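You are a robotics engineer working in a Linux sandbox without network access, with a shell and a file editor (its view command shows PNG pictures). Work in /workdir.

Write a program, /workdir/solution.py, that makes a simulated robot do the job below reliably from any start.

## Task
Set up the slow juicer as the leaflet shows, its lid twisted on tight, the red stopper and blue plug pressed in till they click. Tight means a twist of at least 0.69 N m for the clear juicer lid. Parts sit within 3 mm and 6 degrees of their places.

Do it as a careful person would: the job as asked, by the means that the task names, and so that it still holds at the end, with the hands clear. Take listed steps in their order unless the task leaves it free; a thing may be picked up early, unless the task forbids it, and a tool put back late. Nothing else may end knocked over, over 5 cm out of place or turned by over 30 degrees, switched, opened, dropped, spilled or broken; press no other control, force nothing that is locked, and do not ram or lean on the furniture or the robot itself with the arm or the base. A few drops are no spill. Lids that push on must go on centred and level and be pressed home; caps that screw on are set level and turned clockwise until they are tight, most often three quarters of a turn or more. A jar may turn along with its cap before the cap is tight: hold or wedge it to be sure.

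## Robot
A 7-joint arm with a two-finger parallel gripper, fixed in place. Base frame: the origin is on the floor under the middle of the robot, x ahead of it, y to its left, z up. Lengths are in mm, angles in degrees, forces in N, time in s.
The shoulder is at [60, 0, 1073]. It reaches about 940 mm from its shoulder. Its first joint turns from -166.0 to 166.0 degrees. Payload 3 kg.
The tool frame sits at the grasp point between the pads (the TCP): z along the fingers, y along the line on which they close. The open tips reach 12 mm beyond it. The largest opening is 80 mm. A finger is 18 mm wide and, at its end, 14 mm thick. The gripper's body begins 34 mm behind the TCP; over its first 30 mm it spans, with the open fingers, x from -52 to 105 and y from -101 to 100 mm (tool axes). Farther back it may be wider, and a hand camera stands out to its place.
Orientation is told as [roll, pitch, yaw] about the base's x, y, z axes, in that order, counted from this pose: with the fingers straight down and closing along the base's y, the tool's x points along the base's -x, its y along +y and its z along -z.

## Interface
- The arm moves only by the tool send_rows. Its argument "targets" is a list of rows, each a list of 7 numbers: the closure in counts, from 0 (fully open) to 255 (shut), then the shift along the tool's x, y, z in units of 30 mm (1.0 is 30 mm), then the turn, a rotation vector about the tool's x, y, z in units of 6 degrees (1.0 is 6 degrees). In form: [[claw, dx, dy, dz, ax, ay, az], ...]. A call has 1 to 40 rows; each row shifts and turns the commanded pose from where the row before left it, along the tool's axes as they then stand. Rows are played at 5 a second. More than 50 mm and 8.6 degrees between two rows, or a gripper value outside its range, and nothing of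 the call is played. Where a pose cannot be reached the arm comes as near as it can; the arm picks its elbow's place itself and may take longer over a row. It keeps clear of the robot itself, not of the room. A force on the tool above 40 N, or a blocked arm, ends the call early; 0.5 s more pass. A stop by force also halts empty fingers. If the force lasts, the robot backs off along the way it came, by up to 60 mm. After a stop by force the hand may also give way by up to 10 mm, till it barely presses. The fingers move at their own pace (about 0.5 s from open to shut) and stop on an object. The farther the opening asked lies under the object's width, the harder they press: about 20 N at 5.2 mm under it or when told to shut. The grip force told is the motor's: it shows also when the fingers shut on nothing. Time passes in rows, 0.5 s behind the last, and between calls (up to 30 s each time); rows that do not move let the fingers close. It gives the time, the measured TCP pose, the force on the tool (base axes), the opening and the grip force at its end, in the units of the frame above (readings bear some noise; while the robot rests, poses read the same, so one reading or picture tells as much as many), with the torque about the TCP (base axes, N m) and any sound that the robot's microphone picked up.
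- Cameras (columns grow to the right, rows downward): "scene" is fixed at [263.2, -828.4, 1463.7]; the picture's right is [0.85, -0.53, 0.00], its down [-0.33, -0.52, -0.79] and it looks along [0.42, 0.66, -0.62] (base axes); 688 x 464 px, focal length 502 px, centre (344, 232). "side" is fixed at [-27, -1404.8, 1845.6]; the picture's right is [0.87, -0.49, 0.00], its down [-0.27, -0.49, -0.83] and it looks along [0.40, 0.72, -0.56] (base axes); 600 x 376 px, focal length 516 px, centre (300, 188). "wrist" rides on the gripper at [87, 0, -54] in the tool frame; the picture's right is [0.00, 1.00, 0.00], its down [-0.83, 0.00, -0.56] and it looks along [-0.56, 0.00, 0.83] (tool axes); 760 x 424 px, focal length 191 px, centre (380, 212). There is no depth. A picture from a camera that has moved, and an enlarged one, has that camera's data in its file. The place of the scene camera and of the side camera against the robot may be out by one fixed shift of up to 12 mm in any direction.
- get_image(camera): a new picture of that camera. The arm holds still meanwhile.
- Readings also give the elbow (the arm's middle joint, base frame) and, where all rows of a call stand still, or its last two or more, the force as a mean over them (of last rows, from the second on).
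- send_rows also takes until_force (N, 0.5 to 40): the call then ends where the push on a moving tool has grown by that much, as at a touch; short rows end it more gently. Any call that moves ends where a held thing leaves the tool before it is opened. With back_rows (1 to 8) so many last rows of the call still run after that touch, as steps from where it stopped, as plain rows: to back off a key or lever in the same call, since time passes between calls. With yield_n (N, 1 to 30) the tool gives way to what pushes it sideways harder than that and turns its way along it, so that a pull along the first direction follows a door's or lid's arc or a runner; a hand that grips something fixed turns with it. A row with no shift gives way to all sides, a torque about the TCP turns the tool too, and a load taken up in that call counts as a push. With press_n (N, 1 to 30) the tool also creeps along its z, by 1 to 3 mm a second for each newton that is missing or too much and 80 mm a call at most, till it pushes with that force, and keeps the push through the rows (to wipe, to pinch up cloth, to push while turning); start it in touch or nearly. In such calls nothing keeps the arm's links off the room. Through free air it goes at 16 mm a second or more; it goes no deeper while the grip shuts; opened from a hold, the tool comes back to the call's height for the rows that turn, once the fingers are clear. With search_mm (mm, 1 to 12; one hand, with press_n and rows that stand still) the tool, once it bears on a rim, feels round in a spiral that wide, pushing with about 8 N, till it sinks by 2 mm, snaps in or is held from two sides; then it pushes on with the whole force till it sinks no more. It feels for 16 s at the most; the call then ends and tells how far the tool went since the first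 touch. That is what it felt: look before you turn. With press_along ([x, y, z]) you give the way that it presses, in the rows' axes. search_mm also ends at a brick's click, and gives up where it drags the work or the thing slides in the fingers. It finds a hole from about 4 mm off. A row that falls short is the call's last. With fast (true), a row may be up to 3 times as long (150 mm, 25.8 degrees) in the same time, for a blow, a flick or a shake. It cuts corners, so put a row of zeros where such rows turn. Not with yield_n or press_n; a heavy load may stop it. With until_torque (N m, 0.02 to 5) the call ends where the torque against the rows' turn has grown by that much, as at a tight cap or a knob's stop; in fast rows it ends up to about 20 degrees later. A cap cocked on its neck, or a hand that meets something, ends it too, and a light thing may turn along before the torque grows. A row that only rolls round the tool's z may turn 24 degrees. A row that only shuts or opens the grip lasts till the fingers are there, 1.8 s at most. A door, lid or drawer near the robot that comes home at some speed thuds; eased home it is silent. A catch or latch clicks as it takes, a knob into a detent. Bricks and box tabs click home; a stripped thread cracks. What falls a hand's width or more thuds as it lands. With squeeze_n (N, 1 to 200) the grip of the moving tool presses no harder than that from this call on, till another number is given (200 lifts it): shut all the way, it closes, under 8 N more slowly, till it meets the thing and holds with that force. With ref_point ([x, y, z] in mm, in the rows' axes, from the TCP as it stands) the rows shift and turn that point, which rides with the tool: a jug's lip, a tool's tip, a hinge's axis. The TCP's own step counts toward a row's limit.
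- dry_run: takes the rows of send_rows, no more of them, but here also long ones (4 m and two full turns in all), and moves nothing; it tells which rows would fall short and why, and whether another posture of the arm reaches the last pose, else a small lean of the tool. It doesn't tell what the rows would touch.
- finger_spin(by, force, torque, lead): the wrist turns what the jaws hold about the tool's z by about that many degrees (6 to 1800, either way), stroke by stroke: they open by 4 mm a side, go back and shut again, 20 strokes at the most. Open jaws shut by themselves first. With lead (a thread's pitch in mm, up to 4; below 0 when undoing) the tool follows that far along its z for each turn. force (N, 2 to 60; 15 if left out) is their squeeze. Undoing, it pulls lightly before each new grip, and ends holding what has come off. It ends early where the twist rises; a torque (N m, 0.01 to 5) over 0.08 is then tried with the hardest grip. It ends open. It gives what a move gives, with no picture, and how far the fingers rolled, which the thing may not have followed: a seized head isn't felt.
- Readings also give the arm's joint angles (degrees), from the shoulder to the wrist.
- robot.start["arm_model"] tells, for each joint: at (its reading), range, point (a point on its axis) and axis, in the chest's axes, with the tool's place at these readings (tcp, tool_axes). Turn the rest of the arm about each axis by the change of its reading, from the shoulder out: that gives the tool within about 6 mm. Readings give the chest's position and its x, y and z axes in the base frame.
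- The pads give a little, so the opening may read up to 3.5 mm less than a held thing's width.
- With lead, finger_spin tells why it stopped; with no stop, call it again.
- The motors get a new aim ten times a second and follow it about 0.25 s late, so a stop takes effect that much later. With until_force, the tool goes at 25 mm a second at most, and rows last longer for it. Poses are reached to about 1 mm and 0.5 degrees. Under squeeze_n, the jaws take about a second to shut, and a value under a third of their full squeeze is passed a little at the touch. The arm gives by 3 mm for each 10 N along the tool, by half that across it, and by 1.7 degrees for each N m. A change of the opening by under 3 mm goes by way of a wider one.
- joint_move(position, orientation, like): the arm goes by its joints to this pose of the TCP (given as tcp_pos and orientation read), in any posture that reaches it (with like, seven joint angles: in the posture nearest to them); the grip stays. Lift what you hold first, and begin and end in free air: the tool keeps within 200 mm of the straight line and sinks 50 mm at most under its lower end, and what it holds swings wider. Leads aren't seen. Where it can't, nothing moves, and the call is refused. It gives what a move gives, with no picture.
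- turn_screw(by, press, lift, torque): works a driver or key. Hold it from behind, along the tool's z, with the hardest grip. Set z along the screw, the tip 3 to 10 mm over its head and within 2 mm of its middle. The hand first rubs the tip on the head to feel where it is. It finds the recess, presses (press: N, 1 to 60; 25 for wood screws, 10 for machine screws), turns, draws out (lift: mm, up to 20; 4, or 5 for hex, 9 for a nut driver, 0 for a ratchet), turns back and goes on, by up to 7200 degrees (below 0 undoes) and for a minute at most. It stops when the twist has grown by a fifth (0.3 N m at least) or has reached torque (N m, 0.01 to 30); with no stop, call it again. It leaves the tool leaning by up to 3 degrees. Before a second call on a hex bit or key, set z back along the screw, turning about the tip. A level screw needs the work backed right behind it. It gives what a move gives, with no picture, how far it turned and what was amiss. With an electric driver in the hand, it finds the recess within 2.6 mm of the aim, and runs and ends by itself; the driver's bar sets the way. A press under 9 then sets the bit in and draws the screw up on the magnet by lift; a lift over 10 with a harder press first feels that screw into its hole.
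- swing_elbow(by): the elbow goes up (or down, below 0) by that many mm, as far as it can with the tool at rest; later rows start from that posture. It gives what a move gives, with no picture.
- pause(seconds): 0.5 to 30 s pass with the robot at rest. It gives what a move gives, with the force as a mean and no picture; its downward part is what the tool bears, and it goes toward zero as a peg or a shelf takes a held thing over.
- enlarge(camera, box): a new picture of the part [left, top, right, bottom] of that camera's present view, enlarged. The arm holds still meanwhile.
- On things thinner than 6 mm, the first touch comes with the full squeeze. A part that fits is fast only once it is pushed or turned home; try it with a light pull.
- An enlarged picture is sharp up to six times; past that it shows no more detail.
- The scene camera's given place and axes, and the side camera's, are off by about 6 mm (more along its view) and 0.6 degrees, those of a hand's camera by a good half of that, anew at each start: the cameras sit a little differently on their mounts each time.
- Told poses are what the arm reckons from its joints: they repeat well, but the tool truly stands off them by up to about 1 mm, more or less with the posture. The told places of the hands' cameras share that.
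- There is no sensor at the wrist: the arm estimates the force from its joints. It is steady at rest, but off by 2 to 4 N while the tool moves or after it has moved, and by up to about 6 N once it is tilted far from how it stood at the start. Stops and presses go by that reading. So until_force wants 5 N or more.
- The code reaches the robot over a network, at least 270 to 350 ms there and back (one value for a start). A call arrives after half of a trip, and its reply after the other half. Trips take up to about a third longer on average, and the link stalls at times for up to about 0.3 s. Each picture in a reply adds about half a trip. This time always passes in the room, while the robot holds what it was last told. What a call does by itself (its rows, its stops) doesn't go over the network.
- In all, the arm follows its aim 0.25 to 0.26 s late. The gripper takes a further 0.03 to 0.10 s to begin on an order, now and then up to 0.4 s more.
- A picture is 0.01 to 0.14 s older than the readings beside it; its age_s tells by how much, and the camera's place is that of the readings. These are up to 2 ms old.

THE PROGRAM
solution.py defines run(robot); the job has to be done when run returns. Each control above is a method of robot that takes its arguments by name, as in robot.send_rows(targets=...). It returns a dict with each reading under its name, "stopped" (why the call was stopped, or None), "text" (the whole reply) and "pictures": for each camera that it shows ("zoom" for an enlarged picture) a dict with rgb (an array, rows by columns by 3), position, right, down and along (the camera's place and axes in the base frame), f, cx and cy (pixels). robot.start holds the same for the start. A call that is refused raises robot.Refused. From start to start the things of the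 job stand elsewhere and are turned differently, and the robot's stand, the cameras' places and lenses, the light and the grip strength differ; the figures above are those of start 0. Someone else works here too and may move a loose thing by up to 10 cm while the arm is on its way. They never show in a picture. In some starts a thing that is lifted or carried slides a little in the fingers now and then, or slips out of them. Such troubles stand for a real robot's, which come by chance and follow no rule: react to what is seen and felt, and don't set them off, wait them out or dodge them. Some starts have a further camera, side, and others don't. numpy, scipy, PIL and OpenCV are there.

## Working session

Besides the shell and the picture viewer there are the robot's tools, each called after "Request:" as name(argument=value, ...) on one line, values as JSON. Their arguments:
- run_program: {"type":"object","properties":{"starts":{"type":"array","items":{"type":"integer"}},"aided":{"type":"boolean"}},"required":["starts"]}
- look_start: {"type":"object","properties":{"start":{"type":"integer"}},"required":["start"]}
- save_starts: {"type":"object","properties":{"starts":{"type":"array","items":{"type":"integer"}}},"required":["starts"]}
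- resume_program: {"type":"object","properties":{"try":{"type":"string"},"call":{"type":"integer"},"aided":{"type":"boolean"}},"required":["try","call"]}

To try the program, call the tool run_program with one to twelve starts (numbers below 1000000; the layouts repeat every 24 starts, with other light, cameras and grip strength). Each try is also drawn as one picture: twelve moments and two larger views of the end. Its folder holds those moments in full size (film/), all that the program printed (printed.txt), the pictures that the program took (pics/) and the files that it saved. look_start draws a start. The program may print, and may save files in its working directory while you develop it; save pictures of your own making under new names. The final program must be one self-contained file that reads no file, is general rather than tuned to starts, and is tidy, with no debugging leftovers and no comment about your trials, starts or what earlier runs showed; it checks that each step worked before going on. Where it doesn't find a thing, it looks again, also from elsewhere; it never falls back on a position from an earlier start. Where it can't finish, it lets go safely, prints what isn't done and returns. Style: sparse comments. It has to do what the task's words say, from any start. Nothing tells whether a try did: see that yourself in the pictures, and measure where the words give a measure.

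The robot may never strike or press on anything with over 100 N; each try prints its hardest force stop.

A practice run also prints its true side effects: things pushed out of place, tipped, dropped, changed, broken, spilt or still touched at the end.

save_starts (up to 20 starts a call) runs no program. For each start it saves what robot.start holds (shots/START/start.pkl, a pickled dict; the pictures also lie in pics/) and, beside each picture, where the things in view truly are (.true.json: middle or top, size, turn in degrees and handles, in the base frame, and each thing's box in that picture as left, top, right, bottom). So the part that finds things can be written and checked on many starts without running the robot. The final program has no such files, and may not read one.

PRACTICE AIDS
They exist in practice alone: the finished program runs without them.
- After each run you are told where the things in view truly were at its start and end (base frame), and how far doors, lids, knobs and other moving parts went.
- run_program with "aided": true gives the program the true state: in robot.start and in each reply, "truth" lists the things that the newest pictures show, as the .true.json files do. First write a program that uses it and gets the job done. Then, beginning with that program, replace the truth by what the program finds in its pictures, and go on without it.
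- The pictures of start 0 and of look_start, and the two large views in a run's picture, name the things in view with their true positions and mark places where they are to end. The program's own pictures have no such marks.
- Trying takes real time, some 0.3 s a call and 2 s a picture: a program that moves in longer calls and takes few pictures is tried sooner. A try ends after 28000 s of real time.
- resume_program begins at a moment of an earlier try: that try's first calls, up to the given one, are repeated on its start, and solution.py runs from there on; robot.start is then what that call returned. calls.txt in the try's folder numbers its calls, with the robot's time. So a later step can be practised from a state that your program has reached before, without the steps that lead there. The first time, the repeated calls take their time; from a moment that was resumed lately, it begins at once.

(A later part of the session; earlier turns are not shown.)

```bash
cd /workdir && cat dev/a_geom.py dev/c_models.py dev/f_arm.py dev/z_debug.py
```

```text
"""Sets up the slow juicer: finds each part with the hand camera, fits it, and checks its seat."""
import contextlib
import functools

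import cv2
import numpy as np
from scipy.spatial import ConvexHull
from scipy.spatial.transform import Rotation

EX, EY, EZ = np.eye(3)
TABLE, BOARD = 750.0, 762.0


# ---------------------------------------------------------------- geometry

def norm(v):
    return np.linalg.norm(v, axis=-1)


def unit(v):
    v = np.asarray(v, float)
    return v / np.maximum(norm(v), 1e-9)[..., None]


def frame(rot=None, pos=(0, 0, 0)):
    pose = np.eye(4)
    if rot is not None:
        pose[:3, :3] = rot
    pose[:3, 3] = pos
    return pose


def shift(x=0.0, y=0.0, z=0.0):
    return frame(None, (x, y, z))


def turn(axis, degrees):
    return frame(Rotation.from_rotvec(unit(axis) * np.radians(degrees)).as_matrix())


def inv(pose):
    return np.linalg.inv(pose)


def apply(pose, points):
    return np.asarray(points, float) @ pose[:3, :3].T + pose[:3, 3]


def moved(pose, offset):
    return shift(*offset) @ pose


def twisted(pose, twist, pivot):
    """The pose after a shift twist[:3] and a turn twist[3:] (radians) about a point."""
    rot = Rotation.from_rotvec(twist[3:]).as_matrix()
    return frame(rot, pivot + twist[:3] - rot @ pivot) @ pose


def swing(a, b):
    """The shortest turn that takes direction a to direction b."""
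    axis = np.cross(a, b)
    return turn(axis if norm(axis) > 1e-9 else EX, angle(a, b))


def angle(a, b):
    return float(np.degrees(np.arccos(np.clip(unit(a) @ unit(b), -1, 1))))


def turn_between(a, b):
    return float(np.degrees(Rotation.from_matrix(a[:3, :3].T @ b[:3, :3]).magnitude()))


def heading(v):
    return float(np.degrees(np.arctan2(v[1], v[0])))


def wrap(degrees, period=360):
    return (degrees + period / 2) % period - period / 2


def ring(radius, count, z=0.0):
    a = (np.arange(count) + 0.5) * 2 * np.pi / count
    return np.c_[radius * np.cos(a), radius * np.sin(a), np.full(count, z)]


# ---------------------------------------------------------------- the parts

def tube(colour, inner, outer, low, high, at=(0, 0)):
    return Lathe(colour, [(inner, low), (outer, low), (outer, high), (inner, high)], at)


def beaker(colour):
    return Shape(Lathe(colour, [(0, 0), (25.8, 0), (29, 58), (26, 58), (23, 4.2), (0, 4.2)]))


def plug(colour, stem, head):
    return Shape(Lathe(colour, [(0, 0), (stem - 1.4, 0), (stem, 1.4), (stem, 8), (head, 8), (head, 22),
                                (head - 2, 24), (0, 24)], blunt=(2, 3)))


def plate_outline(x, y, r, z):
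    corners = [(x - r, y - r), (r - x, y - r), (r - x, r - y), (x - r, r - y)]
    path = [(cx + r * np.cos(a), cy + r * np.sin(a), z) for k, (cx, cy) in enumerate(corners)
            for a in np.radians(np.linspace(90 * k, 90 * k + 90, 7))]
    return Wire(path + path[:1])


def strut(colour, degrees):
    return Block(colour, (45, -4, 6), (49.5, 4, 54), turn(EZ, degrees), sharp=True)


SHAPES = {
    "juice beaker": beaker("clear"),
    "pulp beaker": beaker("black"),
    "sieve": Shape(tube("green", 21.9, 29.5, 18, 28),
                   Lathe("steel", [(0, 0), (17, 0), (24.3, 18), (22, 18), (15, 3), (0, 3)], blunt=(2, 3))),
    "drum": Shape(Lathe("smoke", [(10, 0.5), (55, 0.5), (55, 56), (52, 56), (51, 55), (51, 6), (10, 6)], blunt=(0, 3)),
                  marks=(Block("black", (-102, -10, 18), (-54, 10, 34)), tube("black", 5.4, 9, 34, 42, (-88, 0)),
                         Block("grey", (54, -17, 16), (102, 17, 34)), tube("grey", 8.7, 12.5, 34, 42, (86, 0))),
                  period=360),
    "stopper": plug("red", 4.9, 9),
    "plug": plug("blue", 7.8, 12),
    "seal": Shape(Lathe("yellow", [(11, 0), (16, 0), (17, 0.9), (17, 11), (16, 12), (11, 12), (9.9, 11), (9.9, 0.9)],
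                        blunt=(0, 1))),
    "wiper": Shape(tube("white", 44.5, 49.8, 0, 6),
                   Lathe("white", [(44.5, 54), (49.8, 54), (49.8, 64), (45.4, 64), (44.5, 63)], blunt=(3,)),
                   marks=(strut("white", 0), strut("red", 90), strut("white", 180), strut("red", 270)), period=180),
    "strainer": Shape(tube("black", 39.9, 43.7, 60, 76), tube("black", 17.8, 32.9, 0, 4.3),
                      Lathe("gold", [(30.2, 4.3), (32.8, 4.3), (42.9, 60), (40, 60)], blunt=(1, 2, 3))),
    "auger": Shape(Lathe("brown", [(0, 0), (23.4, 0), (27, 44), (12, 64), (12, 84), (10, 86), (0, 86)])),
    "lid": Shape(tube("black", 55.6, 59.4, 0, 14),
                 Lathe("smoke", [(51, 14), (55, 14), (55, 46.2), (24, 46.2), (24, 95.2), (23, 96), (21, 96), (21, 42.5),
                                 (51, 42.5)], blunt=(0, 1, 5, 8))),
    "hopper": Shape(Lathe("red", [(24.5, 0), (28.2, 0), (28.2, 16.8), (45.9, 30), (45.9, 42), (41.9, 42), (41.9, 30),
                                  (26.5, 18), (22, 18), (21, 17), (21, 14), (24.5, 14)], blunt=(8,))),
    "pusher": Shape(Lathe("black", [(0, 0), (19.8, 0), (20, 38.5), (25, 38.5), (25, 43.2), (13, 43.2), (13, 75),
                                    (10, 78), (0, 78)]), lying=82),
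    "brush": Shape(Lathe("orange", [(0, 0), (4.3, 0), (4.3, 43), (6, 49.5), (6, 74), (3, 80), (0, 80)], blunt=(2, 3, 4, 5)),
                   Lathe("grey", [(0, 80), (7, 80), (7, 113), (0, 113)], blunt=(1, 2)), step=2.5),
}
BASE = Shape(Lathe("black", [(0, 79), (61.2, 79), (61.2, 88.5), (57.8, 88.5), (55.8, 86.4), (55.8, 80), (0, 80)]),
             Lathe("red", [(0, 6), (66.2, 6), (66.2, 46), (62, 79), (0, 79)], blunt=(2, 3)),
             Lathe("black", [(0, 80), (9.5, 80), (9.5, 95), (8, 96.5), (0, 96.5)]),
             Lathe("steel", [(0, 96.5), (6.6, 96.5), (6.6, 113), (4.4, 116), (0, 116)], blunt=(1,)),
             Lathe("steel", [(0, 80), (3.8, 80), (3.8, 85.5), (0, 85.5)], (0, 32)),
             tube("black", 27, 30, 6, 12, (-101, 0)), tube("black", 27, 30, 6, 12, (101, 0)),
             tube("black", 5, 8.5, 6, 32, (68, -54)),
             plate_outline(137.5, 67.5, 25, 6), period=360)
BRUSH_STAND = shift(70, -160, 0)
HOLDERS = Shape(tube("wood", 5, 8.5, 0, 22, (70, -160)), tube("wood", 8.5, 12, 0, 9, (12, -124)),
                tube("wood", 5.5, 9, 0, 9, (14, -187)))
LEAFLET = Shape(Block("white", (-210, 0, 0), (210, 2, 297), turn(EX, -30), sharp=True), period=360, step=10)


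# ---------------------------------------------------------------- the arm

DOWN = frame(np.diag([-1.0, 1.0, -1.0]))
MOUNT = frame(np.array([[0, 1, 0], [-0.8272, 0, -0.5619], [-0.5619, 0, 0.8272]]).T, (87, 0, -53))
SHOULDER = np.array([60.0, 0.0, 1073.0])
UPPER_ARM, FOREARM, WRIST_OFFSET, WRIST_TO_TCP = 326.6, 392.8, 88.0, 207.0


def posture(tools):
    """Stretch (mm), the three wrist angles, and wrist and elbow places for tool poses, with the elbow up."""
    z = tools[..., :3, 2]
    hub = tools[..., :3, 3] - WRIST_TO_TCP * z - SHOULDER
    forearm = unit(hub * [1, 1, 0])
    level = np.cross(EZ, forearm)
    for _ in range(8):
        hinge, along = unit(np.cross(forearm, z)), (forearm * z).sum(-1, keepdims=True)
        side = np.where(((hinge * level).sum(-1, keepdims=True) < -0.3) & (along > 0.87), -1, 1)
        link = side * unit(forearm - along * z)
        wrist = hub - WRIST_OFFSET * link
        stretch, out = norm(wrist), unit(wrist * [1, 1, 0])
        cos = (stretch ** 2 + FOREARM ** 2 - UPPER_ARM ** 2) / (2 * stretch * FOREARM)
        pitch = (np.arcsin(wrist[..., 2] / stretch) - np.arccos(np.clip(cos, -1, 1)))[..., None]
        forearm = unit(forearm + out * np.cos(pitch - 0.2116) + EZ * np.sin(pitch - 0.2116))
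    hinge, level = side * unit(np.cross(forearm, z)), np.cross(EZ, out)
    roll = np.degrees(np.arctan2((np.cross(level, hinge) * forearm).sum(-1), (level * hinge).sum(-1)))
    bend = side[..., 0] * np.degrees(np.arccos(np.clip((forearm * z).sum(-1), -1, 1)))
    spin = np.degrees(np.arctan2((link * tools[..., :3, 1]).sum(-1), -(link * tools[..., :3, 0]).sum(-1)))
    elbow = wrist - FOREARM * (out * np.cos(pitch) + EZ * np.sin(pitch))
    return stretch, roll, bend, wrap(spin + 45) - 45, wrist + SHOULDER, elbow + SHOULDER


def strain(tools):
    """0 for an easy posture, 1 at the limit of what the arm does well."""
    stretch, roll, bend, spin, _, _ = posture(tools)
    return np.max([(stretch - 660) / 56, (330 - stretch) / 80, (np.abs(roll) - 60) / 50,
                   np.maximum((40 - bend) / 55, 0) ** 0.6, (np.abs(spin + 45) - 120) / 34], axis=0)


def aimed(position, yaw, lean=(0, 0)):
    """A tool pose: fingers down, turned by yaw, then their tips swung toward lean (x, y in degrees)."""
    tip = Rotation.from_rotvec(np.radians([lean[1], -lean[0], 0])).as_matrix()
    return frame(tip @ (turn(EZ, yaw) @ DOWN)[:3, :3], position)


def attitude(tool):
    """Yaw, counted on the side that the wrist can turn through, and lean of a tool pose."""
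    z = tool[:3, 2]
    upright = swing(z, -EZ) @ tool
    outward = heading(tool[:3, 3] - SHOULDER)
    _, roll, _, spin, _, _ = posture(tool)
    near = outward - spin - roll * 0.85
    return near + wrap(heading(-upright[:3, 0]) - near), unit(z[:2]) * angle(z, -EZ)


def between(a, b, step=40.0, degrees=8.0):
    """Poses along the straight way from a to b, without a."""
    (yaw_a, lean_a), (yaw_b, lean_b) = attitude(a), attitude(b)
    if turn_between(a, b) < 20:
        yaw_b = yaw_a + wrap(yaw_b - yaw_a)
    yawed, leaned = abs(yaw_b - yaw_a), norm(lean_b - lean_a)
    skew = np.sin(np.radians(max(norm(lean_a), norm(lean_b))))
    swept = np.sqrt(yawed ** 2 + leaned ** 2 + 2 * skew * yawed * leaned)
    count = int(max(1, np.ceil(norm(b[:3, 3] - a[:3, 3]) / step), np.ceil(swept / degrees)))
    return [aimed(a[:3, 3] + s * (b[:3, 3] - a[:3, 3]), yaw_a + s * (yaw_b - yaw_a), lean_a + s * (lean_b - lean_a))
            for s in np.arange(1, count + 1) / count]


class Arm:
    def __init__(self, robot):
        self.robot, self.claw, self.mount, self.heard = robot, 0.0, MOUNT, ""
        self.note(robot.start)

    def note(self, reply):
        """Takes over the readings of a reply; False if something stopped the call."""
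        self.reply = reply
        dbg_reply(self, reply)  #D
        self.tool = frame(Rotation.from_euler("xyz", reply["orientation"], degrees=True).as_matrix(),
                          reply["tcp_pos"]) @ DOWN
        self.force, self.width = np.array(reply["ft_force"]), reply["grip_width"]
        self.heard += str(reply.get("heard") or "")
        return not reply["stopped"]

    def play(self, steps, **options):
        """Plays steps (shift in mm and turn in degrees, tool axes) on from the commanded pose."""
        rows = [[self.claw, *map(float, np.divide(step, [30, 30, 30, 6, 6, 6]))] for step in steps]
        return self.note(self.robot.send_rows(targets=rows, **options))

    def follow(self, poses, **options):
        for first in range(0, len(poses), 40):
            steps = [inv(a) @ b for a, b in zip([self.tool, *poses[first:]], poses[first:first + 40])]
            if not self.play([[*s[:3, 3], *Rotation.from_matrix(s[:3, :3]).as_rotvec(degrees=True)] for s in steps],
                             **options):
                return False
        return True

    def go(self, goal, step=40.0, **options):
        return self.follow(between(self.tool, goal, step, min(8.0, step)), **options)

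    def nudge(self, offset, count=1):
        """Shifts the commanded pose (base axes), whether or not the tool has kept up with it."""
        return self.play([[*offset @ self.tool[:3, :3] / count, 0, 0, 0]] * count)

    def feel(self, goal, step, force, slack):
        """Moves until a touch, and on with more force if that came early; gives the mm still to go."""
        for limit in (force, force + 4):
            self.go(goal, step, until_force=limit)
            left = norm(goal[:3, 3] - self.tool[:3, 3])
            if left < slack:
                break
        return left

    def straighten(self):
        """Brings the arm back to its elbow-up posture with the tool where it is."""
        _, roll, bend, spin, _, elbow = posture(self.tool)
        if abs(self.reply["joint angles"][4] - roll) > 70:
            like = [heading(self.tool[:3, 3] - SHOULDER), 0, 0, 110, float(roll), float(bend), float(spin)]
            with contextlib.suppress(self.robot.Refused):
                self.note(self.robot.joint_move(position=self.reply["tcp_pos"], orientation=self.reply["orientation"],
                                                like=like))
        if norm(self.reply["elbow"] - elbow) > 70:
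            with contextlib.suppress(self.robot.Refused):
                self.note(self.robot.swing_elbow(by=float(max(elbow[2] - self.reply["elbow"][2], 10))))

    def set_claw(self, opening):
        self.claw = float(np.clip(255 * (1 - opening / 80), 0, 255))

    def grip(self, opening, **options):
        self.set_claw(opening)
        self.follow([self.tool], **options)

    def look(self, points=None):
        """A picture from the hand camera, enlarged on the points."""
        box = [141, 0, 619, 267]
        if points is not None:
            q = apply(inv(self.tool @ self.mount), points)
            pixels = np.clip([380, 212] + 191 * q[:, :2] / np.maximum(q[:, 2:], 10), 0, [760, 424])
            zoom = np.clip((np.array([760, 424]) / (np.ptp(pixels, axis=0) + 8)).min(), 1, 6)
            half = np.array([380, 212]) / zoom
            middle = np.clip((pixels.min(0) + pixels.max(0)) / 2, half, [760, 424] - half)
            box = [int(round(v)) for v in (*middle - half, *middle + half)]
        return View(self.robot.enlarge(camera="wrist", box=box)["pictures"]["zoom"], self.tool, self.mount)




_LOG=open('log.txt','w'); _SHOTS=[]; _N=[0]
np.set_printoptions(precision=1,suppress=True,linewidth=200)
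def dbg(*a):
    print(*[round(float(x),2) if isinstance(x,(float,np.floating)) else x for x in a],file=_LOG,flush=True)
def dbg_reply(arm,r):
    _N[0]=r.get('t',0)
    extra=[l for l in r.get('text','').split('\n') if l.strip() and not any(l.startswith(k) for k in ('t:','tcp_pos','orientation','ft_force','torque:','grip_width','gripper_force','joint angles','elbow','chest','joints allow'))]
    dbg('    .',r.get('t'),'p',r['tcp_pos'],'F',r['ft_force'],'T',r.get('torque'),'w',r['grip_width'],r['gripper_force'],'|',' / '.join(extra)[:300])
def dbg_pose(P,ref):
    q=inv(ref)@P
    return f"d={q[:3,3]} tilt={angle(q[:3,2],EZ):.1f} yaw={heading(q[:3,0]):.1f}"
def dbg_view(tag,v,items=()):
    import pickle
    im=v.rgb[:,:,::-1].copy()
    for sh,T in items:
        for p in v.edges(sh,T)[1]: cv2.circle(im,(int(p[0]*16),int(p[1]*16)),12,(0,255,0),-1,cv2.LINE_AA,4)
    n=f"v{len(_SHOTS):03d}_{tag.replace(' ','_')}"; _SHOTS.append(n)
    cv2.imwrite(n+'.jpg',im,[1,85])
    dbg('  view',n,'#',getattr(v,'number',None))
_META=[]
def dbg_meta(job,v):
    import pickle
    _META.append(dict(tool=v.tool,mount=job.arm.mount,f=v.f,cx=v.centre[0]+.5,cy=v.centre[1]+.5,width=job.arm.width,held=job.held,in_hand=job.in_hand,t=_N[0],
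        base=job.bench and job.bench.base,leaflet=job.bench and job.bench.leaflet,parts=job.bench and dict(job.bench.parts),loose=list(job.loose)))
    pickle.dump(_META,open('meta.pkl','wb')); v.number=len(_META)-1
def dbg_resume(robot,run,k):
    import pickle
    m=pickle.load(open(f'/workdir/runs/{run}/meta.pkl','rb'))[k]
    job=Job(robot); job.bench=Bench(m['base'],m['leaflet'],m['parts']); job.arm.mount=m['mount']; job.loose=m['loose']
    job.held,job.in_hand=m['held'],m['in_hand']; job.arm.claw=255. if m['held'] else 255*(1-job.arm.width/80)
    return job
def dbg_scene(robot,tag,point,half=60,cam='scene'):
    v=View(robot.get_image(camera=cam)['pictures'][cam]); x,y=v.project(np.array(point))[0]
    z=robot.enlarge(camera=cam,box=[int(x-half),int(y-half*.67),int(x+half),int(y+half*.67)])['pictures']['zoom']
    dbg_view(tag,View(z))
```

```bash
cd /workdir && cat dev/g_plan.py
```

```text
# ---------------------------------------------------------------- grips and clearance

class Part:
    """How a part is held and where it goes.

    It is gripped at a radius where it is width wide; each grip is a height on the part and how far that point lies
    ahead of the TCP. It sits at seat in the frame of its host and first meets that entry mm higher. Its fits
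    score about usual. A part that clicks in needs the fingertips above the height floor.
    """

    def __init__(self, radius, width, grips, host, seat, entry, usual, floor=None):
        self.radius, self.width, self.grips, self.usual = radius, width, grips, usual
        self.host, self.seat, self.entry, self.floor = host, shift(*seat), entry, floor


PARTS = {
    "juice beaker": Part(0, 57, ((47, 2), (47, 7)), "base", (-101, 0, 8), 4, 0.45),
    "pulp beaker": Part(0, 57, ((47, 2), (47, 7)), "base", (101, 0, 8), 4, 0.6),
    "sieve": Part(0, 59, ((24, 5), (24, 7.5), (24, 10)), "juice beaker", (0, 0, 40), 18, 0.65),
    "drum": Part(53, 4, ((44, 2), (50, 6.5)), "base", (0, 0, 80), 36, 0.47),
    "stopper": Part(0, 18, ((18, 5), (18, 7), (18, 9.5), (21, 7)), "drum", (-88, 0, 34), 8, 0.6, floor=10.5),
    "plug": Part(0, 24, ((18, 5), (18, 7), (18, 9.5), (21, 7)), "drum", (86, 0, 34), 8, 0.6, floor=10.5),
    "seal": Part(0, 34, ((10, 6), (10, 8), (10, 10)), "base", (0, 0, 86), 50, 0.6),
    "wiper": Part(47.2, 5.3, ((59, 4.5), (59, 7.5)), "drum", (0, 0, 6), 50, 0.6),
    "strainer": Part(41.8, 3.8, ((71, 6.5), (71, 9)), "drum", (0, 0, 6), 64, 0.58),
    "auger": Part(0, 24, ((77, 2), (77, 7)), "base", (0, 0, 98), 64, 0.48),
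    "lid": Part(0, 48, ((82, 2), (82, 7)), "drum", (0, 0, 48.3), 48, 0.4),
    "hopper": Part(43.9, 4, ((37, 6.5), (37, 9), (39, 9)), "lid", (0, 0, 82), 14, 0.52),
    "pusher": Part(0, 26, ((68, 2), (68, 7)), "hopper", (0, 0, -20), 62, 0.55),
    "brush": Part(0, 12, ((66, 2), (66, 6), (66, 9)), "base", (68, -54, 8), 24, 0.35),
}
SPINS = np.array([turn(EZ, a) for a in range(0, 360, 10)])


def hand_boxes(opening, shut=80):
    """Corners of the hand's boxes on its +y side: the finger on its way to shut, then body, camera and wrist."""
    y, inner = opening / 2, min(opening, shut) / 2
    return np.array([[(-9, inner, -7), (9, y + 14, 12)], [(-10, inner, -21), (10, y + 20, -7)],
                     [(-11, inner, -34), (11, y + 26, -21)], [(-24, 0, -60), (24, 101, -34)],
                     [(-32, 0, -130), (32, 103, -60)], [(73, 0, -85), (110, 17, -36)],
                     [(-54, 0, -100), (90, 17, -52)], [(-48, 0, -290), (48, 48, -130)]], float)


def hand_shape(opening):
    return Shape(*(Block(None, low * [1, side, 1], high * [1, side, 1])
                   for low, high in hand_boxes(opening)[:4] for side in (-1, 1)), step=30)


def box_corners(box, poses):
    corners = np.array([(x, side * y, z) for x in box[:, 0] for y in box[:, 1] for z in box[:, 2] for side in (-1, 1)])
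    return corners @ poses[:, :3, :3].transpose(0, 2, 1) + poses[:, None, :3, 3]


def near(points, spots, reach):
    low, high = spots.reshape(-1, 3).min(0) - reach, spots.reshape(-1, 3).max(0) + reach
    return points[((points > low) & (points < high)).all(1)]


def box_gaps(boxes, poses, points, reach=26):
    """For each pose and box, the distance to the nearest point, up to reach; the boxes are mirrored in y."""
    gaps, back = np.full((len(poses), len(boxes)), float(reach)), inv(poses).astype(np.float32)
    for k, box in enumerate(boxes.astype(np.float32)):
        close = near(points, box_corners(box, poses), reach).astype(np.float32)
        if len(close):
            local = back[:, :3, :3] @ close.T + back[:, :3, 3:]
            local[:, 1] = np.abs(local[:, 1])
            local -= np.clip(local, box[0, :, None], box[1, :, None])
            gaps[:, k] = np.minimum(np.sqrt(np.einsum("nip,nip->np", local, local).min(1)), reach)
    return gaps


class Room:
    """The free space round the things on the bench, the named part left out."""

    def __init__(self, bench, name=None):
        self.bench = bench
        things = bench.things([name]) + [(LEAFLET, bench.leaflet)]
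        points = np.vstack([apply(pose, shape.cloud) for shape, pose in things])
        cells = np.round(points / 3.5).astype(int) @ [1, 10 ** 3, 10 ** 6]
        self.points = points[np.unique(cells, return_index=True)[1]]

    def headroom(self, points):
        """Distance of points from the board, the table, and the leaflet with its stand."""
        x, y, z = np.moveaxis(self.bench.local(points), -1, 0)
        board = np.max([np.abs(x) - 420, np.abs(y + 60) - 170, z], axis=0)
        u, v, w = np.moveaxis(apply(inv(self.bench.leaflet), points), -1, 0)
        leaflet = np.max([np.abs(u) - 210, 0.5 * w - 0.866 * v, w - 260], axis=0) - 6
        return np.min([board, z + BOARD - TABLE, leaflet], axis=0)

    def gaps(self, tools, opening, shut=80):
        """Clearance of each of the hand's boxes, and of the arm behind it, for each tool pose."""
        boxes = hand_boxes(opening, shut)
        corners = np.stack([box_corners(box, tools) for box in boxes], 1)
        hand = np.minimum(box_gaps(boxes, tools, self.points), self.headroom(corners).min(2))
        wrist, elbow = posture(tools)[4:]
        links = wrist[:, None] + np.array([0, 0.2, 0.4, 0.6])[:, None] * (elbow - wrist)[:, None]
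        arm, points = self.headroom(links).min(1), near(self.points, links, 110)[::4]
        if len(points):
            arm = np.minimum(arm, norm(links[:, :, None] - points).min((1, 2)))
        return np.c_[hand, arm - 70]

    def spins(self, shape, goal, final):
        """The spins in which a part may stand at a goal: those of its symmetry, or all that leave it free."""
        if final or not shape.marks:
            return range(0, len(SPINS), shape.period // 10 or 1)
        close = near(self.points, goal[:3, 3], shape.size + 50)
        return [k for k, spin in enumerate(SPINS) if (shape.distance(apply(inv(goal @ spin), close)) > 12).all()]

    def cost(self, tools, width, opening, offsets):
        """The cost of working at each tool pose, passing through the offsets (base axes) from it."""
        path = np.repeat(tools[:, None], offsets.shape[1], 1)
        path[..., :3, 3] += offsets
        effort = strain(path).max(1)
        lean = np.degrees(np.arccos(np.clip(-tools[:, 2, 2], -1, 1)))
        cost = np.where((effort < 1) & (lean < 84), 3 * effort ** 2 + 6 * effort ** 6 + (lean / 45) ** 2, np.inf)
        alive = np.flatnonzero(cost < np.inf)
        if len(alive):
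            gaps = self.gaps(path[alive].reshape(-1, 4, 4), opening, width)
            gaps = gaps.reshape(len(alive), offsets.shape[1], -1).min(1)
            crowding = 2 * np.exp(-gaps / [2, 3, 3, 6, 8, 8, 8, 10, 15]).sum(1) + 6 * np.exp(-gaps[:, 3:] / 2).sum(1)
            cost[alive] += np.where((gaps > [0.6, 1, 1, 1, 1, 1.5, 1.5, 3, 5]).all(1), crowding, np.inf)
        return cost


def ways_in(tools):
    """Offsets that the hand passes when it comes along its fingers and leaves upward."""
    return np.stack([-back * tools[:, :3, 2] + up * EZ for back, up in ((0, 0), (22, 0), (45, 0), (0, 35), (45, 60))], 1)


class Hold:
    """A tool pose in a part's frame, the part's width between the fingers, and how poor a grip that is."""

    def __init__(self, pose, width, cost=0.0):
        self.pose, self.width, self.cost = pose, width, cost


@functools.cache
def holds(name):
    """The ways to hold a part, best first."""
    part, shape, found = PARTS[name], SHAPES[name], []
    for flip in (0, 180) if part.radius else (0,):
        for lean in (0, 10, -10, 20, -20, 32, -32, 45, -45, 60, -60, 80, -80, 100, -100, 125, -125, 150, -150, 180):
            for height, depth in part.grips:
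                pose = shift(0, part.radius, height) @ DOWN @ turn(EZ, flip) @ turn(EY, lean) @ shift(z=-depth)
                gaps = box_gaps(hand_boxes(part.width + 8), pose[None], shape.cloud)[0]
                end_on = name == "brush" and angle(apply(pose, MOUNT[:3, 3]) - height * EZ, EZ) < 30
                if gaps[0] > 0.4 and gaps[1:3].min() > 1 and gaps[3:].min() > 4:
                    found.append(Hold(pose, part.width,
                                      min(abs(lean) / 25, 3) + 0.3 * (depth - part.grips[0][1]) + 4 * end_on))
    for side, depth in ((90, 5), (-90, 5), (90, 8), (-90, 8)) if part.floor else ():
        found.append(Hold(shift(*shape.middle) @ turn(EX, side) @ shift(z=-depth), shape.height, 4 + 0.3 * depth))
    return sorted(found, key=lambda hold: hold.cost)


class Move:
    """A part, a hold on it, the opening to come with, and the pose in which it is to be let go."""

    def __init__(self, cost=np.inf, name=None, hold=None, opening=80, goal=None, final=False):
        self.cost, self.name, self.hold, self.opening, self.goal, self.final = cost, name, hold, opening, goal, final

    def plus(self, cost):
        return Move(self.cost + cost, self.name, self.hold, self.opening, self.goal, self.final)


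def cheapest(*moves):
    return min(moves, key=lambda move: move.cost)


def seat_of(bench, name):
    part = PARTS[name]
    return (bench.base if part.host == "base" else bench.parts[part.host]) @ part.seat


def drop_costs(room, name, hold, goal, final):
    """The cost of letting a part go at the goal, for each spin of the hold about the part's axis."""
    part, drops = PARTS[name], goal @ SPINS @ hold.pose
    if final and part.floor and apply(hold.pose, [(-9, 0, 12), (9, 0, 12)])[:, 2].min() < part.floor:
        return np.full(len(SPINS), np.inf)
    rise = np.tile([0, 0, part.entry * final + 15], (len(drops), 1, 1))
    return room.cost(drops, hold.width, hold.width + 8, np.concatenate([ways_in(drops), rise], 1))


def plan_move(bench, name, goals=None):
    """The best single move of a part to its seat, or else to one of the goals."""
    room, final, best = Room(bench, name), goals is None, Move()
    shape = SHAPES[name]
    goals = [(goal, room.spins(shape, goal, final)) for goal in ([seat_of(bench, name)] if final else goals)]
    for hold in holds(name):
        if hold.cost > best.cost:
            break
        picks, openings = bench.parts[name] @ SPINS @ hold.pose, (min(hold.width + 18, 80), hold.width + 8)
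        taking = hold.cost + np.array([room.cost(picks, hold.width, opening, ways_in(picks)) + 1.5 * k
                                       for k, opening in enumerate(openings)])
        if shape.marks:
            taking[:, box_gaps(hand_boxes(openings[0]), SPINS @ hold.pose, shape.marks.cloud).min(1) < 0.4] = np.inf
        for failed in bench.failed.get(name, ()):
            taking += 4 * (np.einsum("nij,ij->n", picks[:, :3, :3], failed[:3, :3]) > 2.85)
        for goal, spins in goals:
            if taking.min() >= best.cost:
                break
            leaving = drop_costs(room, name, hold, goal, final)
            for k in spins:
                total = taking + np.roll(leaving, -k)
                wide, spin = np.unravel_index(total.argmin(), total.shape)
                best = cheapest(best, Move(total[wide, spin], name, Hold(SPINS[spin] @ hold.pose, hold.width),
                                           openings[wide], goal @ SPINS[k], final))
    return best


def plan_drop(bench, name, hold, goals=None):
    """The best way to let go of a part that is in the hand: at its seat, or else at one of the goals."""
    room, final, best = Room(bench, name), goals is None, Move()
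    for goal in [seat_of(bench, name)] if final else goals:
        costs = drop_costs(room, name, hold, goal, final)
        for k in room.spins(SHAPES[name], goal, final):
            best = cheapest(best, Move(costs[k], name, hold, 80, goal @ SPINS[k], final))
    return best


def open_spots(bench, name):
    """Two roomy, level places where a part can be stood."""
    radius = SHAPES[name].core.radius
    spots = apply(bench.base, [(x, y, 0) for x in range(-500, 501, 20) for y in range(-220, 201, 20)])
    rim = spots[:, None] + ring(radius + 12, 12)
    level, reach = bench.ground(rim), norm((spots - SHOULDER)[:, :2])
    room = Room(bench, name)
    space = np.array([norm(room.points[::3, :2] - spot[:2]).min() for spot in spots]) - radius
    worth = np.minimum(space, 110) - 0.03 * norm(spots - bench.parts[name][:3, 3])
    worth -= 0.4 * np.maximum(np.abs(reach - 570) - 110, 0)
    worth[(np.ptp(level, axis=1) > 0) | (room.headroom(spots + 40 * EZ) < 30) | (space < 20)] = -np.inf
    first = worth.argmax()
    second = np.where(norm(spots - spots[first]) > 120, worth, -np.inf).argmax()
    return [frame(bench.base[:3, :3], (*spots[k, :2], level[k, 0])) for k in (first, second) if np.isfinite(worth[k])]


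def laid_down(name, spots):
    """Poses of a part lying on its side at the spots, its top pointing outward or sideways."""
    shape, poses = SHAPES[name], []
    for spot in spots:
        for way in (-80, 0, 80):
            pose = turn(EZ, heading(spot[:3, 3] - SHOULDER) + way) @ turn(EY, shape.lying) @ shift(*-shape.middle)
            poses.append(moved(pose, spot[:3, 3] - apply(pose, shape.hull)[:, 2].min() * EZ))
    return poses


def plan_aside(bench, name, movable, depth=2):
    """The first move toward standing a part in the open, if need be after turning it or clearing its neighbours."""
    spots = open_spots(bench, name)
    best = plan_move(bench, name, spots)
    if best.cost > 22 and bench.parts[name][2, 2] < 0.5:
        best = cheapest(best, plan_move(bench, name, laid_down(name, spots)).plus(12))
    for other in movable if depth and best.cost > 8 else ():
        apart = norm((bench.parts[other] - bench.parts[name])[:2, 3]) - SHAPES[other].core.radius
        if other != name and apart < 115 and SHAPES[other].height > 35:
            rest = [n for n in movable if n != other]
            after = plan_aside(bench.changed({other: None}), name, rest, depth - 1).cost + 3
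            if after < best.cost:
                best = cheapest(best, plan_aside(bench, other, [n for n in rest if n != name], 0).plus(after))
    return best


def plan_next(bench, name, loose):
    """The next move toward seating a part."""
    movable = [n for n in loose if n != "brush" and n in bench.parts]
    if name in ("juice beaker", "pulp beaker", "drum"):
        future = bench.changed({name: seat_of(bench, name)})
        for later in movable:
            if later != name and norm((bench.parts[later] - future.parts[name])[:2, 3]) < 170:
                then = plan_aside(future, later, [n for n in movable if n != name]).cost
                if then > 8:
                    now = plan_aside(bench, later, movable)
                    if now.cost + 3 < then:
                        return now
    best = plan_move(bench, name)
    if best.cost < 7:
        return best
    spots = open_spots(bench, name)
    ideal = plan_move(bench.changed({name: spots[0]}), name).cost if spots and name != "brush" else np.inf
    if best.cost > ideal + 5:
        best = cheapest(best, plan_aside(bench, name, movable).plus(ideal + 4))
    return best


def within_reach(tool, least_bend=-15):
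    """The pose, drawn toward or away from the shoulder until the arm holds it with ease."""
    for _ in range(40):
        stretch, _, bend, _, _, _ = posture(tool)
        if 280 < stretch < 706 and bend > least_bend:
            break
        tool = moved(tool, (-8 if stretch >= 706 else 8) * unit((tool[:3, 3] - SHOULDER) * [1, 1, 0]))
    return tool


def plan_route(start, goal, room, opening, load=None):
    """Poses that rise, cross above everything and sink to the goal; load is a held shape and its pose in the hand."""
    best, level = None, max(start[2, 3], goal[2, 3])
    for height in level + np.arange(0, 300, 25):
        a, b = (within_reach(moved(p, (height - p[2, 3]) * EZ)) if height > p[2, 3] else p for p in (start, goal))
        crossing, least_bend = np.array([a, *between(a, b)]), min(22, posture(a)[2], posture(b)[2]) - 2
        crossing[1:-1] = np.reshape([within_reach(p, least_bend) for p in crossing[1:-1]], (-1, 4, 4))
        gap = room.gaps(crossing, opening).min()
        if load:
            shape, pose = load
            low, high = shape.hull.min(0), shape.hull.max(0)
            box = np.array([[low * [1, 0, 1], high]])
            carried = crossing @ pose
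            gap = min(gap, box_gaps(box, carried, room.points).min(),
                      min(room.headroom(apply(p, shape.hull)).min() for p in carried))
        if best is None or gap > best[0] + 3:
            best = gap, crossing
        if gap > 25:
            break
    path = [start]
    for pose in [*best[1], goal]:
        if norm(pose[:3, 3] - path[-1][:3, 3]) > 0.01 or turn_between(pose, path[-1]) > 0.01:
            path += between(path[-1], pose, 45.0, 8.4)
    return path[1:]
```

```bash
cd /workdir && cat dev/d_view.py dev/e_fit.py
```

```text
# ---------------------------------------------------------------- pictures

def within(values, limits, softness):
    return np.clip(0.5 + np.minimum(values - limits[0], limits[1] - values) / softness, 0, 1)


class View:
    """One picture with its camera, prepared for edge and colour look-ups."""

    def __init__(self, picture, tool=None, mount=None):
        self.rgb, self.f, self.tool = np.ascontiguousarray(picture["rgb"]), picture["f"], tool
        self.centre = np.array([picture["cx"], picture["cy"]]) - 0.5
        axes = np.array([picture["right"], picture["down"], picture["along"]], float).T
        self.pose = frame(axes, picture["position"]) if tool is None else tool @ mount
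        self.error = 8.0 if tool is None else 0.5
        self.limit = np.array(self.rgb.shape[1::-1]) - 1
        self.hand, self.screens, self.maps, self.balance = [], [], {}, np.ones(3)
        tone = cv2.GaussianBlur(np.sqrt(self.rgb.astype(np.float32) + 12), (0, 0), 1.0)
        gx, gy = cv2.Scharr(tone, -1, 1, 0) / 32, cv2.Scharr(tone, -1, 0, 1) / 32
        tensor = np.dstack([(gx * gx).sum(2), (gx * gy).sum(2), (gy * gy).sum(2)])
        noise = np.quantile(tensor[::3, ::3, 0] + tensor[::3, ::3, 2], 0.3)
        self.tensor = tensor / np.float32(max(noise, 2e-4))

    @property
    def eye(self):
        return self.pose[:3, 3]

    def project(self, points):
        q = (points - self.eye) @ self.pose[:3, :3]
        depth = np.maximum(q[..., 2], 1e-3)
        return self.centre + self.f * q[..., :2] / depth[..., None], depth

    def inside(self, pixels, margin=2):
        return ((pixels > margin) & (pixels < self.limit - margin)).all(-1)

    def cells(self, points):
        """Row and column of each point, and whether it is in the picture."""
        pixels = self.project(points)[0]
        at = np.clip(pixels + 0.5, 0, self.limit).astype(int)
        return at[..., 1], at[..., 0], self.inside(pixels)

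    def unscreened(self, points):
        free = np.ones(len(points), bool)
        if len(points):
            rays = unit(points - self.eye)
            for shape, pose in self.screens:
                offset = apply(pose, shape.middle) - self.eye
                if norm(np.cross(rays, offset)).min() < shape.size:
                    back = inv(pose)
                    free &= ~shape.hides(apply(back, points), apply(back, self.eye))
        return free

    def colour(self, name):
        """How well each pixel agrees with a colour, from 0 to 1."""
        if "hsv" not in self.maps:
            smooth = cv2.GaussianBlur(self.rgb, (0, 0), 1.0) * self.balance.astype(np.float32)
            hsv = cv2.cvtColor(smooth + 3, cv2.COLOR_RGB2HSV)
            hsv[..., 0], hsv[..., 2] = wrap(hsv[..., 0] - 140) + 140, hsv[..., 2] / np.quantile(hsv[::4, ::4, 2], 0.8)
            self.maps["hsv"] = hsv.astype(np.float16)
        if name not in self.maps:
            agree = 1.0
            for channel, (limits, softness) in enumerate(zip(COLOURS[name], (6, 0.08, 0.12))):
                if limits:
                    agree = agree * within(self.maps["hsv"][..., channel].astype(np.float32), limits, softness)
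            self.maps[name] = agree.astype(np.float16)
        return self.maps[name]

    def edge_distance(self):
        """Pixels to the nearest edge, for each of eight edge directions."""
        if "edges" not in self.maps:
            xx, xy, yy = np.moveaxis(self.tensor, 2, 0)
            size, way = np.minimum(np.hypot(xx - yy, 2 * xy) ** 0.5 * 50, 2e4), np.arctan2(2 * xy, xx - yy) / 2
            edges = cv2.Canny((size * np.cos(way)).astype(np.int16), (size * np.sin(way)).astype(np.int16),
                              130, 220, L2gradient=True) > 0
            gaps = [cv2.distanceTransform(np.uint8(~edges | (np.abs(wrap(way - k * np.pi / 8, np.pi)) > 0.33)),
                                          cv2.DIST_L2, 3) for k in range(8)]
            self.maps["edges"] = np.minimum(gaps, 250).astype(np.float16)
        return self.maps["edges"]

    def edges(self, shape, pose):
        """The shape's visible edge points: place, pixel, normal in the picture, pixels per mm of shift."""
        points, tangents = shape.edges(apply(inv(pose), self.eye))
        points, tangents = apply(pose, points), tangents @ pose[:3, :3].T
        pixels, depth = self.project(points)
        run = self.project(points + 0.1 * tangents)[0] - pixels
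        keep = self.inside(pixels) & (norm(run) * depth / self.f > 0.02) & self.unscreened(points)
        points, pixels, depth, normals = points[keep], pixels[keep], depth[keep], unit(run[keep, ::-1] * [-1, 1])
        slope = np.c_[normals * self.f, -((pixels - self.centre) * normals).sum(1)] / depth[:, None]
        return points, pixels, normals, slope @ self.pose[:3, :3].T

    def crossings(self, pixels, normals, reach):
        """Strength (0 to 1) and exact offset of the picture's edges along each normal."""
        steps = np.arange(-reach - 1, reach + 2)
        at = (pixels[:, None] + steps[:, None] * normals[:, None]).astype(np.float32)
        xx, xy, yy = np.moveaxis(cv2.remap(self.tensor, at, None, cv2.INTER_LINEAR), 2, 0)
        nx, ny = normals[:, :1], normals[:, 1:]
        across = np.maximum(xx * nx * nx + 2 * xy * nx * ny + yy * ny * ny, 0)
        size = np.sqrt(across)
        low, mid, high = size[:, :-2], size[:, 1:-1], size[:, 2:]
        power = np.maximum(across - 6 * (xx + yy - across), 0)[:, 1:-1]
        strength = np.where((mid > low) & (mid >= high), power / (power + 16), 0)
        return strength, steps[1:-1] + np.clip(0.5 * (low - high) / np.minimum(low + high - 2 * mid, -1e-6), -0.5, 0.5)

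    def hues(self, shape, pose, offsets, most=70):
        """Colour agreement, and the share of the shape in view, for each offset of the pose."""
        points, colours = shape.patches(apply(inv(pose), self.eye), most)
        points = apply(pose, points)
        free = self.unscreened(points)
        rows, columns, inside = self.cells(points + offsets[:, None])
        inside = inside & free
        agree = np.zeros(inside.shape)
        for name in set(colours):
            mine = colours == name
            agree[:, mine] = self.colour(name)[rows[:, mine], columns[:, mine]]
        seen = inside.sum(1)
        return (agree * inside).sum(1) / np.maximum(seen, 1), seen / max(len(points), 1)

    def outlines(self, shape, pose, offsets, tolerance, most=80):
        """How nearly the shape's edges lie on picture edges of their direction, for each offset of the pose."""
        points, _, normals, slope = self.edges(shape, pose)
        if len(points) < 6:
            return np.zeros(len(offsets))
        pick = np.linspace(0, len(points) - 1, min(most, len(points))).astype(int)
        way = np.round(np.arctan2(normals[pick, 1], normals[pick, 0]) * 8 / np.pi).astype(int)
        rows, columns, inside = self.cells(points[pick] + offsets[:, None])
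        width = max(tolerance * np.median(norm(slope)), 1.5)
        near, cross = (np.exp(-0.5 * (self.edge_distance()[k % 8, rows, columns].astype(np.float32) / width) ** 2)
                       for k in (way, way + 4))
        return ((near - 0.4 * cross) * inside).sum(1) / (inside.sum(1) + 4)


# ---------------------------------------------------------------- fitting

class Matches:
    """Candidate picture edges for every model edge point, in mm across the edge."""

    def __init__(self, shape, poses, views, reach):
        rows = []
        for number, (pose, view) in enumerate(zip(poses, views)):
            points, pixels, normals, slope = view.edges(shape, pose)
            if len(points) < 8:
                continue
            scale = norm(slope)[:, None]
            strength, offset = view.crossings(pixels, normals, max(3, int(np.ceil(reach * np.median(scale)))))
            best = np.argsort(-strength * np.exp(-(offset / scale / max(reach, 2)) ** 2), axis=1)[:, :4]
            share = 25 / (len(points) + 40) / np.maximum(1 / scale[:, 0], 0.25) ** 2
            rows.append((points, slope / scale, np.take_along_axis(offset, best, 1) / scale,
                         np.take_along_axis(strength, best, 1), 1 / scale[:, 0], share, np.full(len(points), number)))
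        self.found = bool(rows)
        if rows:
            self.points, self.way, self.offset, self.strength, self.pixel, self.share, self.view = map(
                np.concatenate, zip(*rows))

    def jacobian(self, pivot):
        return np.c_[self.way, np.cross(self.points - pivot, self.way)]

    def nearest(self, travel, width):
        """Weight and remaining gap of each point's likeliest edge after it has travelled so far."""
        gap = self.offset - travel[..., None]
        weight = self.strength * np.exp(-0.5 * (gap / np.maximum(width, 0.8 * self.pixel)[:, None]) ** 2)
        best = weight.argmax(-1)[..., None]
        return np.take_along_axis(weight, best, -1)[..., 0], np.take_along_axis(gap, best, -1)[..., 0]

    def solve(self, jacobian, stiffness, rest, reach, tries):
        """Reweighted least squares from several starts, with a spring toward rest."""
        mean_square = jacobian.T @ jacobian / len(jacobian)
        spread = np.linalg.cholesky(np.linalg.inv(mean_square * 25 / reach ** 2 + stiffness))
        x = np.random.default_rng(0).normal(size=(tries, len(rest))) @ spread.T
        x[0] = 0
        for width in reach * np.array([0.45, 0.35, 0.28, 0.22, 0.2]):
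            weight, gap = self.nearest(x @ jacobian.T, width)
            weighted = jacobian.T * (weight * self.share)[:, None]
            force = (weighted @ gap[..., None])[..., 0] + (rest - x) @ stiffness
            x = x + np.linalg.solve(weighted @ jacobian + stiffness, force[..., None])[..., 0]
        gain = self.nearest(x @ jacobian.T, width)[0] @ (self.share * np.maximum(width, self.pixel) ** 2)
        return x[np.argmax(gain - 0.5 * (((x - rest) @ stiffness) * (x - rest)).sum(1))]


def springs(mm, degrees, axes=np.eye(3), lever=(0, 0, 0)):
    """Stiffness of a belief that a pose is right to so many mm and degrees along and about the axes.

    The belief holds at the end of a lever from the shape's middle.
    """
    both = np.kron(np.eye(2), axes)
    both[3:, :3] = np.cross(lever, axes.T).T
    return both @ np.diag(np.r_[np.ones(3) * mm, np.ones(3) * np.radians(degrees)] ** -2.0) @ both.T


STANDING = springs([0.6, 0.6, 0.3], 2.5, lever=(0, 0, -50))


class Fit:
    """The pose of a shape that best explains some pictures, with a score from 0 to 1 for each picture."""

    def __init__(self, shape, pose, views, reach=4.0, belief=None):
        belief = springs(15, 30) if belief is None else belief
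        guess, slips = pose, np.zeros((len(views), 3))
        self.pose, self.score, self.scores, self.seen = pose, 0.0, np.zeros(len(views)), np.zeros(len(views))
        for round_, width in enumerate((reach, max(reach / 2, 1.5), 1.5)):
            matches = Matches(shape, [moved(pose, s) for s in slips], views, width)
            if not matches.found:
                return
            pivot = apply(pose, shape.middle)
            jacobian = np.hstack([matches.jacobian(pivot)] +
                                 [matches.way * (matches.view == k)[:, None] for k in range(len(views))])
            stiffness = np.diag(np.r_[np.zeros(6), np.repeat([v.error ** -2 for v in views], 3)])
            stiffness[:6, :6] = belief
            if not shape.period:
                stiffness[3:6, 3:6] += 1e6 * np.outer(pose[:3, 2], pose[:3, 2])
            rest = np.r_[apply(guess, shape.middle) - pivot,
                         Rotation.from_matrix(guess[:3, :3] @ pose[:3, :3].T).as_rotvec(), -slips.ravel()]
            x = matches.solve(jacobian, stiffness, rest, width, (12, 6, 1)[round_])
            pose, slips = twisted(pose, x[:6], pivot), slips + x[6:].reshape(-1, 3)
        weight = matches.nearest(jacobian @ x, 0.4)[0]
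        self.pose = pose
        for k, view in enumerate(views):
            mine = weight[matches.view == k]
            if len(mine):
                hue, seen = view.hues(shape, pose, slips[k:k + 1])
                self.scores[k], self.seen[k] = mine.sum() / (len(mine) + 5) * min(1, hue[0] / 0.75), seen[0]
        self.score = float(self.scores @ self.seen / (self.seen.sum() + 0.1))


def calibrate(base, mount, views):
    """The base's pose and the hand camera's true mount, from pictures of the base taken all round."""
    stiffness = np.zeros((12, 12))
    stiffness[:6, :6], stiffness[6:, 6:] = springs([30, 30, 0.01], [0.01, 0.01, 10]), springs(4, 0.4)
    for reach in (5, 3, 2, 1.5, 1.5):
        for view in views:
            view.pose = view.tool @ mount
        matches = Matches(BASE, [base] * len(views), views, reach)
        if not matches.found:
            break
        jacobian = np.c_[matches.jacobian(base[:3, 3]), np.zeros((len(matches.view), 6))]
        for k, view in enumerate(views):
            mine = matches.view == k
            jacobian[mine, 6:] = -matches.jacobian(view.eye)[mine] @ np.kron(np.eye(2), view.tool[:3, :3])
        rest = np.r_[np.zeros(6), MOUNT[:3, 3] - mount[:3, 3],
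                     Rotation.from_matrix(MOUNT[:3, :3] @ mount[:3, :3].T).as_rotvec()]
        x = matches.solve(jacobian, stiffness, rest, reach, 12 if reach > 2 else 1)
        base, mount = twisted(base, x[:6], base[:3, 3]), twisted(mount, x[6:], mount[:3, 3])
    for view in views:
        view.pose = view.tool @ mount
    return base, mount


def rough_scores(shape, pose, offsets, views, tolerance):
    """A quick score of the pose at many offsets; colour first, then edges where the colour agrees."""
    hues, seen = np.transpose([view.hues(shape, pose, offsets, 30) for view in views], (1, 0, 2))
    hue = (hues * seen).sum(0) / (seen.sum(0) + 0.1)
    scores = np.zeros(len(offsets))
    alive = np.flatnonzero(hue > 0.3)
    if len(alive):
        middle = offsets[alive[np.argmin(norm(offsets[alive] - offsets[alive].mean(0)))]]
        for view, weight in zip(views, seen[:, alive]):
            if weight.any():
                scores[alive] += weight * view.outlines(shape, moved(pose, middle), offsets[alive] - middle, tolerance)
    return (scores / (seen.sum(0) + 0.3) + 0.1) * np.minimum(hue / 0.75, 1)


def grid(half, step):
    ticks = np.arange(-half, half + 1e-6, step)
    return np.stack(np.meshgrid(ticks, ticks, [0.0]), -1).reshape(-1, 3)


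def best_spin(shape, pose, views):
    """The pose turned about its own axis to where the pictures agree best."""
    options = [pose @ turn(EZ, a) for a in np.arange(0, shape.period, 4)]
    still = np.zeros((1, 3))

    def worth(option):
        return sum((v.outlines(shape.marks, option, still, 2.0)[0] + 0.3) * v.hues(shape.marks, option, still)[0][0]
                   for v in views)
    return max(options, key=worth) if options else pose


def find_base(views):
    """The base's pose from wide pictures: a big red patch at table height, then its outline."""
    best = None
    for view in views:
        count, _, stats, middles = cv2.connectedComponentsWithStats(np.uint8(view.colour("red") > 0.5))
        for k in 1 + np.argsort(-stats[1:, 4])[:4]:
            ray = view.pose[:3, :3] @ np.r_[(middles[k] - view.centre) / view.f, 1]
            spot = view.eye + ray * (BOARD + 45 - view.eye[2]) / ray[2]
            if ray[2] > 0 or norm(spot - SHOULDER) > 1100:
                continue
            offsets, options = grid(72, 6), []
            for yaw in heading(spot - SHOULDER) - 90 + np.arange(-84, 85, 7):
                pose = shift(*spot[:2], BOARD) @ turn(EZ, yaw)
                scores = rough_scores(BASE, pose, offsets, [view], 4.0)
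                options.append((scores.max(), moved(pose, offsets[scores.argmax()])))
            for _, pose in sorted(options, key=lambda o: -o[0])[:3]:
                fit = Fit(BASE, pose, [view], 7, springs([30, 30, 0.1], [0.1, 0.1, 20]))
                if best is None or fit.score > best.score:
                    best = fit
    return best


def find_leaflet(base, views):
    """The leaflet's pose, somewhere behind the board."""
    offsets, options = grid(140, 7), []
    for yaw in range(-21, 22, 3):
        pose = base @ shift(170, 240, TABLE - BOARD) @ turn(EZ, yaw)
        scores = rough_scores(LEAFLET, pose, offsets, views, 6.0)
        options.append((scores.max(), moved(pose, offsets[scores.argmax()])))
    fits = [Fit(LEAFLET, pose, views, 12, springs([30, 30, 0.1], [0.1, 0.1, 10]))
            for _, pose in sorted(options, key=lambda o: -o[0])[:3]]
    return max(fits, key=lambda f: f.score)


class Bench:
    """The table with the board and the base on it, the parts as last seen, and the grasps that failed on them."""

    def __init__(self, base, leaflet=None, parts=(), failed=()):
        self.base, self.leaflet, self.parts, self.failed = base, leaflet, dict(parts), dict(failed)

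    def changed(self, parts):
        """A copy with some parts elsewhere; None takes a part away."""
        parts = {name: pose for name, pose in {**self.parts, **parts}.items() if pose is not None}
        return Bench(self.base, self.leaflet, parts, self.failed)

    def local(self, points):
        return apply(inv(self.base), points)

    def ground(self, points):
        p = self.local(points)
        return np.where((np.abs(p[..., 0]) < 420) & (np.abs(p[..., 1] + 60) < 170), BOARD, TABLE)

    def things(self, without=()):
        return [(BASE, self.base), (HOLDERS, self.base)] + [
            (SHAPES[name], pose) for name, pose in self.parts.items() if name not in without]

    def screen(self, views, *without, also=()):
        """Tells the views what may hide a thing."""
        for view in views:
            view.screens = [*view.hand, *self.things(without), *also]
            if "base" in without:
                view.screens = [s for s in view.screens if s[0] is not BASE]
        return views

    def stances(self, shape, spot, half, thorough):
        """Ways in which a part may lie near a spot: upright, tipped over an edge of the board, or any way."""
        x, y, _ = self.local(spot)
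        near = half + min(shape.radius, 55)
        edges = [a for a, gap in ((0, x - 420), (90, y - 110), (180, x + 420), (270, y + 230)) if abs(gap) < near]
        tips = [(0, 0)] + [(a, t) for a in edges for t in ((11, 24) if shape.size > 30 else (28,))]
        if thorough:
            tips = [(0, 180)] + [(a, 20) for a in range(0, 360, 45)] + [(a, shape.lying) for a in range(0, 360, 20)]
        return [frame(self.base[:3, :3]) @ turn(EZ, a) @ turn(EY, t) for a, t in tips]

    def search(self, name, views, spots, half, thorough=False):
        """The best fit of a part whose middle is within half (mm) of one of the spots."""
        shape, options = SHAPES[name], []
        core, step = shape.core, min(4.0, shape.size / 5)
        others = self.things([name])
        self.screen(views, name)
        for spot in spots:
            spot = np.r_[spot[:2], BOARD + shape.height / 2]
            facing = [v for v in views if v.inside(v.project(spot + grid(half, half))[0]).mean() > 0.3]
            facing = sorted(facing, key=lambda v: norm(v.eye - spot) / v.f)[:3]
            if not facing or rough_colour(core, spot, half, facing) < 0.25:
                continue
            for stance in self.stances(core, spot, half, thorough):
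                pose = moved(stance, spot - apply(stance, shape.middle))
                offsets, cloud = grid(half, step), apply(pose, core.hull)
                feet = cloud[cloud[:, 2] < cloud[:, 2].min() + 25][::2]
                offsets[:, 2] = (self.ground(feet + offsets[:, None]) - feet[:, 2]).max(1)
                scores = rough_scores(core, pose, offsets, facing, 0.6 * step)
                for k in np.argsort(-scores)[:12]:
                    option = moved(pose, offsets[k])
                    if scores[k] > 0.1 and not overlaps(core, option, others):
                        options.append((scores[k], option, facing))
                        break
        fits = [Fit(core, pose, facing, 1.2 * step + 1)
                for _, pose, facing in sorted(options, key=lambda o: -o[0])[:6]]
        fits = [f for f in fits if self.rests(core, f.pose) and not overlaps(core, f.pose, others)]
        if not fits:
            return None
        pose = max(fits, key=lambda f: f.score).pose
        views = [v for v in views if v.inside(v.project(apply(pose, shape.middle))[0], -20)]
        return Fit(shape, best_spin(shape, pose, views), views, 3)

    def rests(self, shape, pose):
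        cloud = apply(pose, shape.hull)
        return -7 < (cloud[:, 2] - self.ground(cloud)).min() < 14


def rough_colour(shape, spot, half, views):
    """The most of a shape's main colour that the views show in a patch of its size near a spot."""
    points = spot + grid(half + 12, 4)
    side = int(round(np.sqrt(len(points))))
    best = 0.0
    for view in views:
        rows, columns, inside = view.cells(points)
        patch = (view.colour(shape.main_colour)[rows, columns] * inside).astype(np.float32).reshape(side, side)
        best = max(best, cv2.blur(patch, (3, 3)).max())
    return best


def overlaps(shape, pose, others):
    middle = apply(pose, shape.middle)
    for other, at in others:
        if other is not HOLDERS and norm(apply(at, other.middle) - middle) < shape.size + other.size:
            points = apply(inv(at) @ pose, shape.hull)
            if (other.distance(points) < -3).mean() > 0.05 or other.distance(apply(inv(at), [middle]))[0] < 0:
                return True
            if other is not BASE and norm((apply(at, other.middle) - middle)[:2]) < 0.7 * other.core.radius:
                return True
    return False
```

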